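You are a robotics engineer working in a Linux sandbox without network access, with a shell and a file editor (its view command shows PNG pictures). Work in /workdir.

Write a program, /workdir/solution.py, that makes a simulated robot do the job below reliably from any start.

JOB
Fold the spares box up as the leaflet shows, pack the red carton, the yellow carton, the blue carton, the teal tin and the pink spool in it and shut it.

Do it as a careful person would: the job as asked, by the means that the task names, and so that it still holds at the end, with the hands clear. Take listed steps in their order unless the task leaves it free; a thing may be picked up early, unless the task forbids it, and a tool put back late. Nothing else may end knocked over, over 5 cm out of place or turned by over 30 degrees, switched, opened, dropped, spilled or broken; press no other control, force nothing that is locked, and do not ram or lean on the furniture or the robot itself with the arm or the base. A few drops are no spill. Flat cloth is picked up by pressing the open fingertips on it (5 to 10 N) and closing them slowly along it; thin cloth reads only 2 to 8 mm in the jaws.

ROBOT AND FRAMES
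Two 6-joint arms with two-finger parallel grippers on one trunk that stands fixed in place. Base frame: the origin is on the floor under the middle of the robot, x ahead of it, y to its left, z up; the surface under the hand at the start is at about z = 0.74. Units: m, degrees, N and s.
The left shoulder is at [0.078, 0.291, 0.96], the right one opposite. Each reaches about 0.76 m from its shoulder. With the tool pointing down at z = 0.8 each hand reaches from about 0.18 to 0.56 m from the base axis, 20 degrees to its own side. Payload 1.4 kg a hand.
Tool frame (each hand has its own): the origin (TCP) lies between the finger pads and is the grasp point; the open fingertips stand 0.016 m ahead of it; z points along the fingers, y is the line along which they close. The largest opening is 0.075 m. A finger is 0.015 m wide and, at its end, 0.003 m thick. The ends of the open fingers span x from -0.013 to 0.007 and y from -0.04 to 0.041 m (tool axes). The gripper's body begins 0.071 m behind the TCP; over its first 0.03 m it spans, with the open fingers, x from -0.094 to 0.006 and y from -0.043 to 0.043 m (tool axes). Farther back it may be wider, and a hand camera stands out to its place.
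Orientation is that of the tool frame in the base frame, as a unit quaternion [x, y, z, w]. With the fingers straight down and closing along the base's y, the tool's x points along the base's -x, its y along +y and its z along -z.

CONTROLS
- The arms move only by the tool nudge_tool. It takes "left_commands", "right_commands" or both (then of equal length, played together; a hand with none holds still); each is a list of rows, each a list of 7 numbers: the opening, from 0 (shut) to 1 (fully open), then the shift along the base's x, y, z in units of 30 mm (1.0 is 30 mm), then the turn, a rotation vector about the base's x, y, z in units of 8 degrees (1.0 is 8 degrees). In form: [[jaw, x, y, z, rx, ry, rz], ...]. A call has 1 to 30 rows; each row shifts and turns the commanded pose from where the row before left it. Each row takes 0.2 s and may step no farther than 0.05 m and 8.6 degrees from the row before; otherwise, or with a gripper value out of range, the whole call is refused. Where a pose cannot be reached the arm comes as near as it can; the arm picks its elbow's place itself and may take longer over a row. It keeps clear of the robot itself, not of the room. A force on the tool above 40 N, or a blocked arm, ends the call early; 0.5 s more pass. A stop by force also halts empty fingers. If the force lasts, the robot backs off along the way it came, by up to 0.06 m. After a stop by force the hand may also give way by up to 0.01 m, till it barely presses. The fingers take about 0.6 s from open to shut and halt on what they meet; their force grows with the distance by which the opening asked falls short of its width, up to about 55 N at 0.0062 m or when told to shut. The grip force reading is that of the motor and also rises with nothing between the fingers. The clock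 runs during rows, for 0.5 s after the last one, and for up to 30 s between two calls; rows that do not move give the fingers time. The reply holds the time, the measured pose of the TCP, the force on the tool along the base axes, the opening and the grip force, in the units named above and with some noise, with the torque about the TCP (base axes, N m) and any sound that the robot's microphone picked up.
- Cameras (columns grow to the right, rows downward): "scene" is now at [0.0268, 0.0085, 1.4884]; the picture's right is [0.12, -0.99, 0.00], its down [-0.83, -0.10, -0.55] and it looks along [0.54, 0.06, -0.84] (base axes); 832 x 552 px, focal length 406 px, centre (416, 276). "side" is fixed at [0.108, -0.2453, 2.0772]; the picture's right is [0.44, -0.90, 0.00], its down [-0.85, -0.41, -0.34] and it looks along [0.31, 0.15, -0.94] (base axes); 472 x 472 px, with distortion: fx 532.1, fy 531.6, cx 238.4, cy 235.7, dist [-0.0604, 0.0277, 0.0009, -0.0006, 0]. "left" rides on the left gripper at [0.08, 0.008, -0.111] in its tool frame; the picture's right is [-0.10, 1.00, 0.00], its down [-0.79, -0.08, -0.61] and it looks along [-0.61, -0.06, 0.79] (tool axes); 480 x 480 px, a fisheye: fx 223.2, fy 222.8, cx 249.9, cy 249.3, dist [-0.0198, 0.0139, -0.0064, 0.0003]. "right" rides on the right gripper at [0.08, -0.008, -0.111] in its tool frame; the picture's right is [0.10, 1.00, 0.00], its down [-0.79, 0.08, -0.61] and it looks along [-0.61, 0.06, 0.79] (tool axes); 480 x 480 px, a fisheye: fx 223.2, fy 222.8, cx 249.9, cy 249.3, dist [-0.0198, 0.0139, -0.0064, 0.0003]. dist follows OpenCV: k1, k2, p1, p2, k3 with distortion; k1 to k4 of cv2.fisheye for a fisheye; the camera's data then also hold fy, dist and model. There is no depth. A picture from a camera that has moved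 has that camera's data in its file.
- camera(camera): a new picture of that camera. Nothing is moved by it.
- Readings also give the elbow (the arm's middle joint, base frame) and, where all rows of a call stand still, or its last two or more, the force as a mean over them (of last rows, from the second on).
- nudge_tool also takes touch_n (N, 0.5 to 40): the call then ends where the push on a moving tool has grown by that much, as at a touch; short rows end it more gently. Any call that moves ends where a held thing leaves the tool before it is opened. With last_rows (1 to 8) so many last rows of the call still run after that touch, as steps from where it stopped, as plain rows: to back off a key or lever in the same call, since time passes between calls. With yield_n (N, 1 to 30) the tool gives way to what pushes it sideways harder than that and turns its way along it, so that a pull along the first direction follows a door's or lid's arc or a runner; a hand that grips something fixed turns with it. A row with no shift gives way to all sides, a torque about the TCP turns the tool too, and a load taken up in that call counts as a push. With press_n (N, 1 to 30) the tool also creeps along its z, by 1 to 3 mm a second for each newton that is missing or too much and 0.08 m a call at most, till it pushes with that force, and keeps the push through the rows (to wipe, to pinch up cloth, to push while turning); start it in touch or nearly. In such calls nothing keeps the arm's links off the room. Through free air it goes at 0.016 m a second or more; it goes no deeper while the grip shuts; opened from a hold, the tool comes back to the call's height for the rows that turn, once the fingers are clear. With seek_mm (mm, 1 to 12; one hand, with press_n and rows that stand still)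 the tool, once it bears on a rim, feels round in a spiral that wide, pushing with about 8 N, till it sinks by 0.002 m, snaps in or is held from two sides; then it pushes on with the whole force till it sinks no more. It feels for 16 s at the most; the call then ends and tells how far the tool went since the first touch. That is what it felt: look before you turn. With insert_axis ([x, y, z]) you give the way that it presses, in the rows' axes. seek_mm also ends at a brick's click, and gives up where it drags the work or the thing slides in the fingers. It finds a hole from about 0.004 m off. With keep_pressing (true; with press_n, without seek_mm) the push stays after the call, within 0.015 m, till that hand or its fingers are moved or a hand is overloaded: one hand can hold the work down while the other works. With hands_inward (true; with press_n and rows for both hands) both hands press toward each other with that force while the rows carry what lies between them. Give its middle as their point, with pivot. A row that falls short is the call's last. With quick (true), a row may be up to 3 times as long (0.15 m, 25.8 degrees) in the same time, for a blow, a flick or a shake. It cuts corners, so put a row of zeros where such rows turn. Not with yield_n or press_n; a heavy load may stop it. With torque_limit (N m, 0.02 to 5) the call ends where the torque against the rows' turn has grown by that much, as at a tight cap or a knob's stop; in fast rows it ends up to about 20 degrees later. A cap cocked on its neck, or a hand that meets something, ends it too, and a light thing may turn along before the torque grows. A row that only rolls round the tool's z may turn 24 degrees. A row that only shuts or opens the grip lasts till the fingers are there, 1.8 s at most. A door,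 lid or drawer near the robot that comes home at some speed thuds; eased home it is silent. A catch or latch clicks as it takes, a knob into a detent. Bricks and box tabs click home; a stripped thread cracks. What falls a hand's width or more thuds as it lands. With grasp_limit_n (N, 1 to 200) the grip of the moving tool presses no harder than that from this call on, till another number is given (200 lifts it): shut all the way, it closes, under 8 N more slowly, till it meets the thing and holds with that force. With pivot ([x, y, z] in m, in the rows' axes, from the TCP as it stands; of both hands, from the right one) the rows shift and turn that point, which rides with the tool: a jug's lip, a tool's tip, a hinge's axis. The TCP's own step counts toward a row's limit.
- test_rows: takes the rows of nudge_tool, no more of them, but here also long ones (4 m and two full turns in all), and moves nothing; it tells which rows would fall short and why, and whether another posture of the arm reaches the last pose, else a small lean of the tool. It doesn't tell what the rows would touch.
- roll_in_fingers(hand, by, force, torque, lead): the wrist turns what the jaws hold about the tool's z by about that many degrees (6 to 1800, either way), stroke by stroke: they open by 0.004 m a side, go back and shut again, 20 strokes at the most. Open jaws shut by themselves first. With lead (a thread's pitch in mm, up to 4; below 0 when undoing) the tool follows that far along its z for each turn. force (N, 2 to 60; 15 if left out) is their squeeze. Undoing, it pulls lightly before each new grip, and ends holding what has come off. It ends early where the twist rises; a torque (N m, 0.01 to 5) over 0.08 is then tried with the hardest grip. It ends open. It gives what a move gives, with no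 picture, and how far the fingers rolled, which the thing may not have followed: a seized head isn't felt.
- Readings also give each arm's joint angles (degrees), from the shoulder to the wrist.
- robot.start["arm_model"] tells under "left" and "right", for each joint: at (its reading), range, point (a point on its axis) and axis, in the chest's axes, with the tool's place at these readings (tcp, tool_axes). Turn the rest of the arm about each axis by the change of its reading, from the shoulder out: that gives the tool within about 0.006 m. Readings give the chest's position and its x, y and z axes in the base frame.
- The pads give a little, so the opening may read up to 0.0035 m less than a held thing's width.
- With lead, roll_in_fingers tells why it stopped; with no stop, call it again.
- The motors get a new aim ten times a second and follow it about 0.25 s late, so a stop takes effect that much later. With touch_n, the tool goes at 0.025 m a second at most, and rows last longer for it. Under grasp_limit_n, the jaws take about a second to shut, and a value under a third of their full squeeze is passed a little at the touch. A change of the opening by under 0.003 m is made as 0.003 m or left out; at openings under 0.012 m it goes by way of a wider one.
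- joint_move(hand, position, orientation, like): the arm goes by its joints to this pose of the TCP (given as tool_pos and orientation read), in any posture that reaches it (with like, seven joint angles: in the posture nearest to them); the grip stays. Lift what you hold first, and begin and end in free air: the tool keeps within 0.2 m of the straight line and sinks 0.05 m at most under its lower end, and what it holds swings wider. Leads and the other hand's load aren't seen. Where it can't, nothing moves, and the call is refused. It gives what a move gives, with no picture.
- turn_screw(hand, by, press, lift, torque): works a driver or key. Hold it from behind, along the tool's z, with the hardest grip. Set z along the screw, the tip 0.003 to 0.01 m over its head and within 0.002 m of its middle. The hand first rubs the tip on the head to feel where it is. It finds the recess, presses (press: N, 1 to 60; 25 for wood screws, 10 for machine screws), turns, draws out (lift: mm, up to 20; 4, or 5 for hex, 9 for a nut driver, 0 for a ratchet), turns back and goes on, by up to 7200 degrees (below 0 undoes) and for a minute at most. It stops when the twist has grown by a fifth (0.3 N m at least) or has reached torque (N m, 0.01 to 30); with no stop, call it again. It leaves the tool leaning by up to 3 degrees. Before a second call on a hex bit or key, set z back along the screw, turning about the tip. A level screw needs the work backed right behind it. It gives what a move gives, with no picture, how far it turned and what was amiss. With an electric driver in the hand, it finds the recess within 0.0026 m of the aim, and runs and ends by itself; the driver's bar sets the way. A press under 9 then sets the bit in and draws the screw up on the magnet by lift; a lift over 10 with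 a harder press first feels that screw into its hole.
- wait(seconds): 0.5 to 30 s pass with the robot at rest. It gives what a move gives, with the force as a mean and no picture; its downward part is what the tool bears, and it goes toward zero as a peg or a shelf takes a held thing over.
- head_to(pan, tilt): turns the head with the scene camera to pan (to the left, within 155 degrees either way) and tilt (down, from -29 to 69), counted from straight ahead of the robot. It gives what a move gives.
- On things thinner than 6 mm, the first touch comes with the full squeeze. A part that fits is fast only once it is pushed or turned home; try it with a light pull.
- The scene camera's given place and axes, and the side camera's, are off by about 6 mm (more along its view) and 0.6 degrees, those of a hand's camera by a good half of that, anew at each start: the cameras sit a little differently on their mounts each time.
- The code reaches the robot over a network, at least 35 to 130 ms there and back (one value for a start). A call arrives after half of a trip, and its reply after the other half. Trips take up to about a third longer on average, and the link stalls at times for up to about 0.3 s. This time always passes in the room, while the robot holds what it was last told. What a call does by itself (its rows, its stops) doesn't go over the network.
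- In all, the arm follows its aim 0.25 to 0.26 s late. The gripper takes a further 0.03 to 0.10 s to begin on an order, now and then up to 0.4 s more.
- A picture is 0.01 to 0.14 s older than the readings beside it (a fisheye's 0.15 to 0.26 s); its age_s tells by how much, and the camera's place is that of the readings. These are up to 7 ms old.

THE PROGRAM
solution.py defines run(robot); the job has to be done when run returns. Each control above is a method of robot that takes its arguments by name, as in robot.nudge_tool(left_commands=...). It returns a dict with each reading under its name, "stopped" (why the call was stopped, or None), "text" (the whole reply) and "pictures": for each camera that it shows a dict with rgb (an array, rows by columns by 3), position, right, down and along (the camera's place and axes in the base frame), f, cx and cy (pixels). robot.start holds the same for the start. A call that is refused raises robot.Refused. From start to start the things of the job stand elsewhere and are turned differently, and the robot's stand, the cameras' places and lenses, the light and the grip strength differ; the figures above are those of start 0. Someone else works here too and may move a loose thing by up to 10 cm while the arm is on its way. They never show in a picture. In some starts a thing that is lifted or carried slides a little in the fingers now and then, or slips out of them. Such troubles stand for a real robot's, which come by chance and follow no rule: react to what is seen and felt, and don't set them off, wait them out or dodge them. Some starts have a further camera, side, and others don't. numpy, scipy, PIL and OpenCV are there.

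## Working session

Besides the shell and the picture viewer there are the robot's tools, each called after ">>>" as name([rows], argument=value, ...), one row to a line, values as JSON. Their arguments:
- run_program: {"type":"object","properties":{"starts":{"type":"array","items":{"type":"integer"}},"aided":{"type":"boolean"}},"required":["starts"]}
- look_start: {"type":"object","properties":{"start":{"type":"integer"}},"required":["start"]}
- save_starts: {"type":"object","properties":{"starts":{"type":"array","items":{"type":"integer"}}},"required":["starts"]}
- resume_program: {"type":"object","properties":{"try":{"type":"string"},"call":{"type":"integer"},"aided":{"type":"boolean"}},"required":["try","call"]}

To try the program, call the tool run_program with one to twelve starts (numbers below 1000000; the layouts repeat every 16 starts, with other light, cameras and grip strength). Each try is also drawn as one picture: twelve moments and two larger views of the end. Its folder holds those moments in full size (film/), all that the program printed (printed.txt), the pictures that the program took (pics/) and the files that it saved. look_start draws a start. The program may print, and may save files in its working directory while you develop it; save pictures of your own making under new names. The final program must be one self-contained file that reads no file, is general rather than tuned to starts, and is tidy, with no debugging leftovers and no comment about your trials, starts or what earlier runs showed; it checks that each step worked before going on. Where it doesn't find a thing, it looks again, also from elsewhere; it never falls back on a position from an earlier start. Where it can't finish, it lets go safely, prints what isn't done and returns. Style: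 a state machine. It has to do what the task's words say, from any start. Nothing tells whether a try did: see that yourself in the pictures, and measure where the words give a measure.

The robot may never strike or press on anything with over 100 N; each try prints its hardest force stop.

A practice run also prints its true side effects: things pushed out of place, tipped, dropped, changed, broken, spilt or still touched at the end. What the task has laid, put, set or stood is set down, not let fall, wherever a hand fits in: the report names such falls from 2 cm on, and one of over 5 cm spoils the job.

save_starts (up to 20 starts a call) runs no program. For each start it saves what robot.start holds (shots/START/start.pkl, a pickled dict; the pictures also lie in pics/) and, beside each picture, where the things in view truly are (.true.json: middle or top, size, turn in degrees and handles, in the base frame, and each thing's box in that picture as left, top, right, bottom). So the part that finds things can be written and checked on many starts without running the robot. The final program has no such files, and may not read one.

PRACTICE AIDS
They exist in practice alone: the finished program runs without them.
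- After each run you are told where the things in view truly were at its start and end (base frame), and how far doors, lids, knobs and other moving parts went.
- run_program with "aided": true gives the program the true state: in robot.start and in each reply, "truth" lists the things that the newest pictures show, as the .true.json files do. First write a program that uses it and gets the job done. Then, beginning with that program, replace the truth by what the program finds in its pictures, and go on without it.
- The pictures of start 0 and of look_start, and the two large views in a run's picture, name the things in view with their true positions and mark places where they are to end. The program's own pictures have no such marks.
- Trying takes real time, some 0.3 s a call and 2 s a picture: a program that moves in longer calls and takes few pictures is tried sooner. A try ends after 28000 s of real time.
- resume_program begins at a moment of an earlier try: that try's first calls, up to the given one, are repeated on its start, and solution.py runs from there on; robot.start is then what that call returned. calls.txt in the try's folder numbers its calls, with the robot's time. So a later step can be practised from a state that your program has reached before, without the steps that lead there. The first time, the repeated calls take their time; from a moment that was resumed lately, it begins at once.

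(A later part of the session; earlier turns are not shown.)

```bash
            return {"right": [lifter.start, lifter(rest), lifter(90), lifter(peak), lifter(80).slack(Z * 45)], "left": [holder],
                    "on table": [lifter.start.place]}
        values = self.arrange(make, [(0, 25), (12, 6), (0, 15), (0, 25), (0, 25), (-50, 40), (15, 20)], SIGNS, [name])
        self.expect({name: 91, **dict.fromkeys(family([name]) - {name}, -41)},
                    *({name: angle, **dict.fromkeys(family([name]) - {name}, 0)} for angle in (30, 50, 70)))
        self.heave("right", *both(*values), peak)
        self.review("right")

    def fold_ear(self, name):
        side, rest, (u, v) = PANELS[name].parent, self.angles[name], EARS[name]

        def grips(flip, pitch, angles, opening=0):
            return [ear_grip(name, np.interp(angle - rest, (0, 40), (self.angles[side], 89)), angle, flip, pitch, opening)
                    for angle in angles]

        def make(flip, peak, pitch, *hold):
            goals = grips(flip, pitch, np.linspace(rest, peak, 5), 20)
            return {"right": goals + [goal.but(Z * 36) for goal in goals[:3:2]], "left": [presser(*hold, -16 * Z)],
                    "toll": 4 * (peak < 100)}
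        peaks = [peak for peak in (163, 70) if peak > rest + 60]
        flip, peak, pitch, *hold = self.arrange(
            make, [(0, 12), (u, 25), (v, 12), (-45, 40), (15, 20)], product((1, -1), peaks), [side])
        self.hold_down("left", presser(*hold, -16 * Z))
        start, end = grips(flip, pitch, (rest, set_after(peak - 5)), 36)
        self.fly("right", start.back(38))
        self.confirm("right")
        self.expect({name: set_after(peak - 8), side: self.angles[side]})
        self.go("right", start.back(38), start, speed=70)
        self.close_on_card("right", start)
        self.go("right", *grips(flip, pitch, np.linspace(rest, peak, 12)), speed=90, rest=2)
        self.go("right", *grips(flip, pitch, np.linspace(peak, set_after(peak - 5), 6)), speed=90)
        self.leave_card("right")
        self.review("right")

    def front_slope(self):
        """The angle at which the end of the front wall's strip stands from its foot."""
        _, out, up = apply(panel_frames(self.angles)["inner"], (0, 194, 1.5)) - PANELS["front"].hinge
        return atan(up, out)

    def start_front(self):
        self.expect({"inner": 12})
        held = self.pinch("inner", 46.5, 5, 40)
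        self.review("right")
        return held > 20 or self.angles["inner"] > 7

    def lift_front(self):
        rest, peak = max(self.front_slope(), 4), 95

        def both(sign, along, slope, lean, *hold):
            return FrontLifter("front", rest, sign, along, slope, lean), presser(*hold, 4 * Y - 22 * Z)

        def make(*values):
            lifter, holder = both(*values)
            return {"left": [lifter.start, lifter(rest), lifter(50), lifter(peak)], "right": [holder]}
        values = self.arrange(make, [(0, 12), (18, 6), (0, 8), (0, 25), (-30, 25), (45, 40), (20, 20)], SIGNS, ["front"])
        self.expect({"front": set_after(peak - 2), "inner": self.angles["inner"]})
        self.heave("left", *both(*values), peak)
        self.go("left", self.here("left").but(Y * 15), speed=60)
        self.review("left")

    def roll_over(self):
        def both(sign, along, slope, lean, *hold):
            return *rolling_goals(self.angles, sign, along, slope, lean), presser(*hold, 4 * Y - 22 * Z)

        def make(*values):
            over, down, holder = both(*values)
            return {"left": [over[0].but((0, 12, 45)), *over[::3], *down[1::3]], "right": [holder]}
        over, down, holder = both(*self.arrange(
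            make, [(0, 12), (0, 4), (0, 15), (0, 25), (-50, 25), (45, 40), (20, 20)], SIGNS, ["front"]))
        self.hold_down("right", holder)
        self.travel("left", over[0].slack(Y * 12))
        self.confirm("left")
        self.expect({"front": 90, "top": 78, "inner": 100}, ROLLED, *(
            {"front": 48, "top": top, "inner": inner} for top, inner in ((20, 30), (45, 50), (10, 55), (50, 20))))
        self.go("left", over[0].slack(Y * 12), *over[:5], speed=50)
        self.go("left", *over[5:], speed=30)
        self.go("left", *down[:2], speed=35, rest=1)
        self.go("left", *down[2:4], speed=25, rest=1)
        self.go("left", down[4].but(opening=0, force=-2 * Z), rest=5)
        self.leave_wall("left")
        self.review("left")

    def seat_tabs(self):
        """Squeezes the foot of the inner wall home, so that its tabs stand over their slots."""
        def grip(yaw, lean, slope, v, z, opening, press=0):
            return Goal((0, v, z), turn(X * slope) @ upright(yaw, -lean * X), opening, force=-Z * press)

        def make(hand, *posture):
            return {hand: [grip(*posture, 0, 78, 12, 60), grip(*posture, 7, 91, 8, 0, 25)]}
        hand, *posture = self.arrange(make, [(8, 8)], product(HANDS, (0, 180)), ["front", "near front ear", "far front ear"])
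        self.travel(hand, grip(*posture, 0, 78, 60, 60))
        self.confirm(hand)
        self.expect(ROLLED)
        self.go(hand, grip(*posture, 0, 78, 60, 60), grip(*posture, 3, 78, 12, 60), speed=50, rest=1)
        self.go(hand, grip(*posture, 7, 90, 12, 12), grip(*posture, 7, 91, 12, 0, 8), speed=30, rest=5)
        self.go(hand, grip(*posture, 7, 91, 12, 0, 24), speed=30, rest=2)
        for squeeze in (20, 13, 8):
            self.go(hand, grip(*posture, 7, 91, 8, 0, 24), rest=4, grasp_limit_n=squeeze)
        self.go(hand, grip(*posture, 3, 91, 8, 30), rest=2, grasp_limit_n=FULL_GRIP)
        self.review(hand)

    def press_tabs(self):
        def tip(yaw, lean):
            return Goal((0, 87, 53), upright(yaw, -lean * X))
        hand, *posture = self.arrange(lambda hand, *posture: {hand: [tip(*posture).but(force=-20 * Z)]},
                                      [(8, 8)], product(HANDS, (90, -90)), ["front"])
        self.travel(hand, tip(*posture).but(opening=30))
        self.confirm(hand)
        goal = tip(*posture).but(self.settle(hand, tip(*posture).but(Z * 12)))
        for press in (10, 20):
            if self.rig.clicks < 2:
                self.go(hand, goal.but(force=-Z * (press - 10)), goal.but(force=-Z * press), rest=2)
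        self.expect(ROLLED, {"top": 75, "inner": 103})
        self.go(hand, goal, goal.but(Z * 30, opening=60), speed=70)
        self.review(hand)


EOF
python3 - <<'EOF'
p='/workdir/src/j_tray.py'; s=open(p).read()
s=s.replace("place = edge - self.ray(self.slope) * (edge[2] - height) / cos(self.slope)","place = edge - self.ray(90 - self.slope) * (edge[2] - height) / cos(self.slope)")
open(p,'w').write(s)
p='/workdir/src/e_arm.py'; s=open(p).read()
s=s.replace('''    def moved(self, frame):''','''    def back(self, distance):
        return self.slack(-distance * self.axes[:, 2])

    def moved(self, frame):''')
open(p,'w').write(s)
p='/workdir/src/i_moves.py'; s=open(p).read()
s=s.replace('''    def leave_wall(self, hand):''','''    def leave_card(self, hand):
        opened = self.here(hand).slack(opening=24)
        self.go(hand, opened, rest=2, grasp_limit_n=FULL_GRIP)
        self.go(hand, opened.back(36), speed=50, rest=1)

    def leave_wall(self, hand):''')
open(p,'w').write(s)
EOF
cat > src/k_lid.py <<'EOF'
# ---------------------------------------------------------------- the lid

LID = 172.0
WINGS = ("far wing", "near wing")


def lid_pusher(axes, slope, elevation, length, overlap):
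    """Sloping fingers under the end of the lid, which stands at some elevation."""
    frame = panel_frames({"back": min(elevation, 90), "lid": max(elevation - 90, 0)})["lid"]
    end, edge = apply(frame, PANELS["lid"].hinge * Y - length * Y), TIP + 5.5 * X
    if elevation < 90 - slope:
        push = 1.1 / sin(elevation + slope) * vec(0, cos(slope), sin(slope))
        return Goal(end + overlap * vec(0, sin(slope), -cos(slope)), axes, 40, edge, push)
    return Goal(end + overlap * frame[:3, 1], axes, 40, edge, 260 / (length - overlap) * frame[:3, 2])


def lid_closer(lean, slope, elevation, lever, opening=0):
    """One finger on the lid's outside, a lever from its crease; opened, the other one comes down behind the back wall."""
    axes, anchor = upright(0, (-lean, -slope)), jaw(1, opening + 5.4 * (elevation < 140))
    if elevation <= 55:
        return lid_pusher(axes, slope - 9, elevation, LID, 22).but(anchor=anchor, opening=opening)
    frame = panel_frames({"back": min(elevation - 15, 90), "lid": max(elevation - 90, 15)})["lid"]
    place = apply(frame, PANELS["lid"].hinge * Y - lever * Y)
    return Goal(place, axes, opening, anchor, 200 / lever * (frame[:3, 2] + 0.2 * frame[:3, 1]))


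def lid_holder(lean, slope, lid, press=3.5):
    return lid_closer(lean, slope, 90 + lid, 48 / sin(lid), 56).but(force=(0, 2.5, -press))


def tucker(lean, slope, lid, flap):
    """One finger on the end of the nearly shut lid and the other one on its flap."""
    axes, width = upright(0, (-lean, slope)), 28
    v, z = -91.5 + LID * sin(lid), 52.6 + LID * cos(lid)
    lower = v + 1.5 + 20 * cos(flap + lid - 90)
    place = (0, lower, z - (v - lower + width * axes[1, 1]) * cos(lid) / sin(lid) + width * axes[2, 1])
    return Goal(place, axes, width, jaw(1, width), (0, (75 - flap) / 15, -1.5))


def stages(stops, step):
    """Crease angles on the way through some stops, no more than a step apart."""
    way = stops[:1]
    for stop in stops[1:]:
        start, end = way[-1], {**way[-1], **stop}
        count = int(max(abs(end[name] - start[name]) for name in start) / step) + 1
        way += [{name: start[name] + (end[name] - start[name]) * k / count for name in start} for k in range(1, count + 1)]
    return way


class Lid(Tray):
    """Raises the lid, folds its wings and its flap, and shuts it."""

    def raise_lid(self):
        """One hand tips the tray until the other can get under the lid's end and push it up."""
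        def both(flip, along, holder_lean, slope, lean):
            axes = upright(-90, (-lean, -slope))
            return (self.wall_grip("near side", flip, along, holder_lean),
                    [lid_pusher(axes, slope, elevation, 211.5, 25) for elevation in range(16, 113, 8)])

        def make(*values):
            grip, pushes = both(*values)
            return {"left": [grip], "right": [pushes[0].slack(-Y * 40), *pushes[::3]]}
        grip, pushes = both(*self.arrange(make, [(55, 8), (0, 40), (35, 6), (0, 10)], SIGNS, ["back"]))
        self.take_wall("left", grip)
        grip = self.here("left")
        self.fly("right", pushes[0].slack(-Y * 40))
        self.expect({"back": 30, "lid": 12})
        self.go("left", grip.moved(about((0, 93, 0), -X * 10)), rest=2)
        self.go("right", pushes[0].slack(), speed=60)
        self.rig.move({"left": [grip.but(force=-5 * Z).moved(self.box)], "right": [pushes[1].moved(self.box)]}, 60)
        self.go("right", *pushes[2:], speed=90, rest=2)
        self.go("right", *(push.slack() for push in pushes[:1:-2]), pushes[2].slack(-Y * 45), speed=120)
        self.leave_wall("left")
        self.review("right")

    def bend(self, name, grip, values, flips, stops):
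        """Takes a part of the lid by its faces and leads it through stops, while the other hand holds the tray.

        grip(angles, flip, *values) gives the goal at some crease angles.
        """
        def make(wall, holder_flip, flip, along, lean, *values):
            goals = [grip(angles, flip, *values).but(opening=20) for angles in stages([self.angles, *stops], 45)]
            return {"left": [self.wall_grip(wall, holder_flip, along, lean)], "right": goals + [goals[0].back(38), goals[-1].back(36)]}
        wall, holder_flip, flip, along, lean, *values = self.arrange(
            make, [(20, 25), (8, 20), *values], product(("near side", "front"), (1, -1), flips), ["back"])
        self.take_wall("left", self.wall_grip(wall, holder_flip, along, lean))
        self.go("left", self.here("left").but(force=-3 * Z))
        self.fly("right", grip(self.angles, flip, *values).but(opening=44).back(38))
        self.confirm("right", "back", "lid")
        start = grip(self.angles, flip, *values).but(opening=44)
        self.go("right", start.back(38), start, speed=70)
        self.close_on_card("right", start)
        way = stages([self.angles, *stops[:-1]], 14)
        self.go("right", *(grip(angles, flip, *values) for angles in way), speed=80, rest=2)
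        self.go("right", *(grip(angles, flip, *values) for angles in stages([way[-1], stops[-1]], 14)), speed=80)
        self.leave_card("right")
        self.leave_wall("left")
        self.review("right")

    def fold_wing(self, name):
        out = PANELS[name].outward

        def grip(angles, flip, skew, rise):
            goal = face_grip((0, -270, CARD / 2), Y * cos(skew) - out * sin(skew), flip)
            back = angles["back"] + rise * np.interp(angles[name], (100, 150), (0, 1))
            return goal.but(out * 126).moved(panel_frames({**angles, "back": back})[name])
        self.expect({name: 88, "back": self.angles["back"], "lid": self.angles["lid"]})
        self.bend(name, grip, [(25, 8), (10, 20)], [out[0]], [{name: 168}, {name: 98}])

    def fold_flap(self, peak):
        def grip(angles, flip, skew):
            return face_grip((0, -334, CARD / 2), Y * cos(skew) + X * sin(skew), flip).moved(panel_frames(angles)["flap"])
        stops = [dict(zip(("back", "lid", "flap"), stop)) for stop in ((16, 15, 100), (10, 12, peak), (20, 15, 86))]
        self.expect({"flap": 73, "back": self.angles["back"] - 3, "lid": self.angles["lid"]})
        self.bend("flap", grip, [(15, 25)], (1, -1), stops)

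    def shut_lid(self):
        """One hand swings the lid down till the wings are in and backs the box; the other tucks the flap in."""
        def make(lean, slope, holder_lean, *tuck):
            grip, waiting = self.wall_grip("front", -1, 0, holder_lean).but(Z * 8), tucker(*tuck, 74, 55).slack((0, 50, 10))
            return {"left": [grip, grip, waiting, tucker(*tuck, 74, 55).but(Z * 35), tucker(*tuck, 82, 110)],
                    "right": [lid_closer(lean, slope, 35, 150).but(-Y * 40), lid_closer(lean, slope, 105, 125),
                              lid_closer(lean, slope, 130, 85, 70), lid_holder(lean, slope, 63), lid_holder(lean, slope, 91, 7)]}
        values = self.arrange(make, [(5, 6), (32, 4), (20, 10), (15, 6), (35, 4)], moving=["back"])
        (grip, _, waiting, *_), closer, tuck = make(*values)["left"], values[:2], values[3:]
        self.take_wall("left", grip) if self.elevation() < 100 else self.travel("left", waiting)
        self.expect({"back": 87, "lid": 90, "flap": 88}, {"back": 68, "lid": 57, "flap": 60}, {"back": 50, "lid": 40, "flap": 74})
        self.swing_lid(closer, waiting)
        self.tuck_flap(closer, tuck)
        self.review("left")

    def elevation(self):
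        return self.angles["back"] + self.angles["lid"]

    def swing_lid(self, closer, waiting):
        stops = [(45, 150, 0), (55, 150, 0), (65, 150, 0), (78, 150, 0), (90, 150, 0), (105, 125, 0),
                 (120, 105, 40), (130, 85, 70), (142, 65, OPEN), (157, 52, OPEN)]
        first = [np.interp(self.elevation() - 4, np.array(stops)[:, 0], column) for column in np.array(stops).T[1:]]
        start = lid_closer(*closer, min(self.elevation() - 4, 150), *first)
        way = {elevation: lid_closer(*closer, elevation, *more) for elevation, *more in stops if elevation > self.elevation() - 4}
        self.fly("right", start.slack(-Y * 40 + Z * 30 * (self.elevation() > 100)))
        self.go("right", start.slack())
        if self.elevation() < 100:
            self.go("right", *(way.pop(elevation) for elevation in list(way) if elevation <= 105), speed=80, rest=1)
            self.leave_wall("left")
            self.go("left", waiting, speed=80)
        for goal in way.values():
            self.go("right", goal, speed=60, rest=1)
        self.go("right", lid_holder(*closer, 63), rest=1)
        self.look([self.view("left")], [{"back": 90, "lid": lid} for lid in (70, 55, 40)])
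        if self.angles["lid"] < 58:
            raise Trouble("the wings don't go into the box")

    def tuck_flap(self, closer, tuck):
        start = tucker(*tuck, 74, 55).slack()
        self.go("left", start.but(Z * 35), speed=80)
        shift = self.settle("left", start.but(Z * 25))
        self.go("left", start.but(shift), speed=50, rest=1)
        self.go("left", tucker(*tuck, 74, 116).but(shift), speed=30, rest=1)
        self.go("left", tucker(*tuck, 78, 113).but(shift), tucker(*tuck, 82, 110).but(shift), speed=30, rest=1)
        self.go("right", lid_holder(*closer, 84), speed=30, rest=1)
        self.go("left", tucker(*tuck, 82, 90).slack((0, 25, 35)))
        self.go("right", lid_holder(*closer, 91, 7), speed=20, rest=2)
        self.go("left", self.here("left").but((0, 70, 40), opening=OPEN), speed=80)
        self.go("right", lid_holder(*closer, 91).slack(), lid_holder(*closer, 91).slack(Z * 70, opening=62))
        self.angles.update(self.guesses[0])


EOF
cat > src/l_pack.py <<'EOF'
# ---------------------------------------------------------------- packing

CARRY_HEIGHT, GENTLE_GRIP = 72.0, 10


class Packer(Lid):
    """Puts the spares into the tray with the left hand."""

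    def __init__(self, robot):
        super().__init__(robot)
        self.picked_at = None

    def is_inside(self, name):
        seen = self.spares[name]
        u, v, z = apply(inverse(self.box) @ seen.frame, SPARES[name].corners(seen.size)).T
        return np.abs(u).max() < 93 and -84 < v.min() and v.max() < 75 and z.max() < 45

    def search_spare(self, name):
        """Looks for a spare with the hand's camera from several places."""
        for u, v in ((0, 60), (0, 250), (120, 180), (-120, 180)):
            def make(yaw, lean, *place):
                return {"left": [Goal(place, stance(yaw, lean), OPEN)]}
            goal, = make(*self.choose(make, [(-45, 40), (20, 15), (u, 30), (v, 30), (130, 10)]).values)["left"]
            self.travel("left", goal)
            seen = find_spare(name, *self.view("left"), apply(self.box, (u, v, 0)), 220)
            if seen:
                self.spares[name] = seen
                break
        self.park("left")
        if name not in self.spares:
            raise Trouble(f"the {name} is nowhere to be seen")

    def spare_goals(self, name, quarter, lean, swing, put_swing):
        """Where the hand takes a spare, where it passes with it, and where it sets it down; and the width held."""
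        seen, spare = self.spares[name], SPARES[name]
        local = inverse(self.box) @ seen.frame
        reach = bearing(local[:3, 3] - apply(inverse(self.box), self.arms["left"].base))
        lengthwise = quarter % 180 > 0
        width, put_yaw = seen.size[1 - lengthwise], 90 * lengthwise - 90 + put_swing * spare.round
        yaw = reach + (swing if spare.round else wrap(bearing(local[:3, 0]) + quarter - reach))
        on_floor = within(PANELS["floor"].corners, local[:2, 3])
        pick = Goal(local[:3, 3] + Z * (4 + CARD * on_floor), stance(yaw, lean), min(width + (12 if on_floor else 22), OPEN))
        put = Goal(spare.slot + (0, -3 * lengthwise, 3.5), stance(put_yaw, lean), width + 8)
        between = Goal((pick.place + put.place) / 2, stance((yaw + put_yaw) / 2, lean), width)
        return [pick, *(goal.but(Z * (CARRY_HEIGHT - goal.place[2])) for goal in (pick, between, put)), put], width

    def pack_spare(self, name):
        def make(quarter, *values):
            return {"left": self.spare_goals(name, quarter, *values)[0], "toll": 3 * (quarter % 180 > 0)}
        quarters = [(0,)] if SPARES[name].round else [(0,), (90,), (180,), (270,)]
        values = self.arrange(make, [(15, 14), (0, 50), (20, 40)], quarters, [name])
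        (pick, *_), _ = self.spare_goals(name, *values)
        self.travel("left", pick)
        self.confirm("left")
        self.go("left", pick.but(Z * (self.spares[name].size[2] + 14)), speed=70, rest=2)
        self.close_look(name)
        (pick, *way, put), width = self.spare_goals(name, *values)
        pick = pick.but(self.settle("left", pick.but(Z * (self.spares[name].size[2] + 4))))
        self.go("left", pick, speed=50, rest=1)
        self.go("left", pick.but(opening=0), rest=4, grasp_limit_n=GENTLE_GRIP)
        self.check_hold(name, width)
        self.picked_at, self.rig.carrying = pick.moved(self.box), True
        self.go("left", *(goal.but(opening=0) for goal in way), speed=90)
        shift = self.settle("left", way[-1].but(opening=0))
        self.check_hold(name, width)
        self.go("left", put.but(shift, opening=0), speed=50, rest=1)
        self.check_hold(name, width)
        self.rig.carrying = False
        self.go("left", put.but(shift), rest=2)
        self.go("left", way[-1].but(shift), speed=80)
        self.packed.append(name)
        self.review("left")

    def close_look(self, name):
        before = self.spares[name]
        seen = find_spare(name, *self.view("left"), before.frame[:3, 3], 110)
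        if seen is None:
            raise Trouble(f"the {name} is no longer there")
        motion = inverse(before.frame) @ seen.frame
        yaw = wrap(bearing(motion[:3, 0]), 180) * (not SPARES[name].round)
        if np.linalg.norm(motion[:3, 3]) > 15 or abs(yaw) > 15:
            raise Trouble(f"the {name} has been moved")
        self.spares[name] = Sighting(slid(before.frame, *motion[:2, 3], yaw), before.size)

    def check_hold(self, name, width):
        if abs(self.arms["left"].width + 1.5 - width) > 6:
            raise Trouble(f"the {name} isn't in the hand")

    def put_back(self):
        """Sets a spare that is still in the hand down where it was taken."""
        self.rig.carrying = False
        if self.arms["left"].width > 12:
            here, pick = self.here("left"), self.picked_at.moved(inverse(self.box))
            way = [goal.but(Z * (CARRY_HEIGHT - goal.place[2])) for goal in (here, pick)] + [pick]
            self.go("left", *(goal.but(opening=0) for goal in way), speed=60, rest=1)
            self.go("left", pick, rest=2)


EOF
cat > src/m_machine.py <<'EOF'
# ---------------------------------------------------------------- the state machine

class State(Enum):
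    """The states, the job's own in their order, each with its purpose and how many turns it may take."""
    SURVEY = "finding the flat box", 4
    CALIBRATE = "calibrating the arms", 7
    SIDES = "raising the sides", 12
    EARS = "folding the ears in", 18
    FRONT_WALL = "raising the front wall", 8
    ROLL_OVER = "rolling the inner wall over", 6
    TABS = "locking the tabs", 7
    LID = "raising the lid", 5
    WINGS = "folding the wings", 12
    FLAP = "folding the flap", 8
    PACK = "packing the spares", 24
    SHUT = "shutting the lid", 7
    RECOVER = "getting the hands clear", 40
    DONE = "done", 0
    GIVEN_UP = "given up", 0

    def __init__(self, purpose, turns):
        self.purpose, self.turns = purpose, turns


class Job(Packer):
    """Each state checks whether its part is done and then hands on; else it makes one attempt and comes round again."""

    def __init__(self, robot):
        super().__init__(robot)
        self.stage, self.calibrated, self.attempts = State.SURVEY, set(), Counter()

    def run(self):
        handlers = {
            State.SURVEY: self.survey, State.CALIBRATE: self.calibrate_arms, State.SIDES: self.sides, State.EARS: self.ears,
            State.FRONT_WALL: self.front_wall, State.ROLL_OVER: self.inner_wall, State.TABS: self.tabs, State.LID: self.lid,
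            State.WINGS: self.wings, State.FLAP: self.flap, State.PACK: self.pack, State.SHUT: self.shut, State.RECOVER: self.recover}
        state, turns = State.SURVEY, Counter()
        while state in handlers:
            turns[state] += 1
            if state is not State.RECOVER:
                self.stage = state
            try:
                state = handlers[state]() if turns[state] <= state.turns else State.GIVEN_UP
            except Trouble as trouble:
                print(f"Trouble while {state.purpose}: {trouble}")
                state = State.RECOVER
        if state is State.DONE:
            print("The box is folded, packed and shut.")
        else:
            self.give_up()

    def survey(self):
        self.rig.move({hand: [goal] for hand, goal in PARKED.items()}, 150, free=True)
        self.find_flat_box()
        self.find_spares()
        return State.CALIBRATE

    def calibrate_arms(self):
        hand = next((hand for hand in HANDS if hand not in self.calibrated), None)
        if hand is None:
            return State.SIDES
        self.attempts[hand] += 1
        before, agreed = self.box, self.calibrate(hand, self.attempts[hand])
        self.look()
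        if agreed and self.moved_by(before) < 5:
            self.calibrated.add(hand)
        else:
            self.arms[hand].errors *= 0
        return State.CALIBRATE

    def sides(self):
        order = ("near side", "far side") if self.box[0, 3] > 405 else ("far side", "near side")
        name = next((name for name in order if self.angles[name] < 85), None)
        if name is None:
            return State.EARS
        if self.angles[name] > 15 or self.start_side(name):
            self.sweep_side(name)
        return State.SIDES

    def ears(self):
        name = next((name for name in EARS if self.angles[name] < 81), None)
        if name is None:
            return State.FRONT_WALL
        self.fold_ear(name)
        return State.EARS

    def front_wall(self):
        if self.angles["front"] > 35:
            return State.ROLL_OVER
        if self.front_slope() > 10 or self.start_front():
            self.lift_front()
        return State.FRONT_WALL

    def inner_wall(self):
        if self.is_rolled():
            return State.TABS
        self.roll_over()
        return State.ROLL_OVER

    def is_rolled(self):
        return self.angles["front"] > 78 and self.angles["top"] + self.angles["inner"] > 150

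    def tabs(self):
        if not self.is_rolled():
            return State.ROLL_OVER
        if self.rig.clicks >= 2:
            self.angles.update(ROLLED)
            return State.LID
        self.seat_tabs()
        if self.rig.clicks < 2:
            self.press_tabs()
        return State.TABS

    def lid(self):
        if self.elevation() > 30:
            return State.WINGS
        self.raise_lid()
        return State.LID

    def wings(self):
        name = next((name for name in WINGS if self.angles[name] < 89 - 4 * self.attempts[name]), None)
        if name is None:
            return State.FLAP
        self.fold_wing(name)
        self.attempts[name] = min(self.attempts[name] + 1, 3)
        return State.WINGS

    def flap(self):
        if self.angles["flap"] > 65:
            return State.PACK
        self.fold_flap(141 + 5 * min(self.attempts["flap"], 3))
        self.attempts["flap"] += self.angles["flap"] > 50
        return State.FLAP

    def pack(self):
        self.find_spares()
        for name in SPARES:
            if name not in self.spares:
                self.search_spare(name)
            if name in self.packed and not self.is_inside(name):
                self.packed.remove(name)
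            if name not in self.packed:
                self.pack_spare(name)
                return State.PACK
        return State.SHUT

    def shut(self):
        if self.angles["back"] > 83 and self.elevation() > 173:
            return State.DONE
        self.shut_lid()
        return State.SHUT

    def recover(self):
        if self.box is not None:
            self.let_go()
            self.review(slack=12)
        return self.stage

    def let_go(self):
        if self.rig.carrying:
            self.put_back()
        for hand in HANDS[::-1]:
            if not self.is_parked(hand):
                self.withdraw(hand)
                self.park(hand)

    def give_up(self):
        try:
            self.recover()
        except Trouble as trouble:
            print(f"Trouble while {State.RECOVER.purpose}: {trouble}")
        states = list(State)
        print("Not done:", ", ".join(state.purpose for state in states[states.index(self.stage):states.index(State.RECOVER)]))


def run(robot):
    Job(robot).run()
EOF
python3 - <<'EOF'
p='/workdir/src/i_moves.py'; s=open(p).read()
s=s.replace('''    def park(self, *hands):
        for hand in hands:
            if np.linalg.norm(self.arms[hand].at() - PARKED[hand].place) > 50:
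''','''    def withdraw(self, hand):
        """Takes a hand's push away, opens it and draws it back along its fingers."""
        arm = self.arms[hand]
        eased = Goal(arm.at(), arm.tool[:3, :3], arm.goal.opening).moved(inverse(self.box))
        opened = eased.but(opening=min(arm.width + 14, OPEN))
        way = [goal for goal in map(opened.back, (12, 24, 36)) if room(arm.posture(goal.moved(self.box))) > 2]
        self.go(hand, eased, opened, rest=2)
        if way and self.leeway(hand, arm.joints[None], arm.width)[0] < 0:
            self.go(hand, *way)

    def is_parked(self, hand):
        return np.linalg.norm(self.arms[hand].at() - PARKED[hand].place) < 50

    def park(self, *hands):
        for hand in hands:
            if not self.is_parked(hand):
''')
s=s.replace('''        if np.linalg.norm(apply(self.box - before, RIMS[0]), axis=1).max() > 20:
            raise Trouble("the box has been moved")
''','''        if self.moved_by(before) > 20:
            raise Trouble("the box has been moved")

    def moved_by(self, before):
        return np.linalg.norm(apply(self.box - before, RIMS[0]), axis=1).max()
''')
open(p,'w').write(s)
EOF
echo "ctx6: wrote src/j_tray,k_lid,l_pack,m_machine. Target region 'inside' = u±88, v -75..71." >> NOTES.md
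```

```text
(no output)
```

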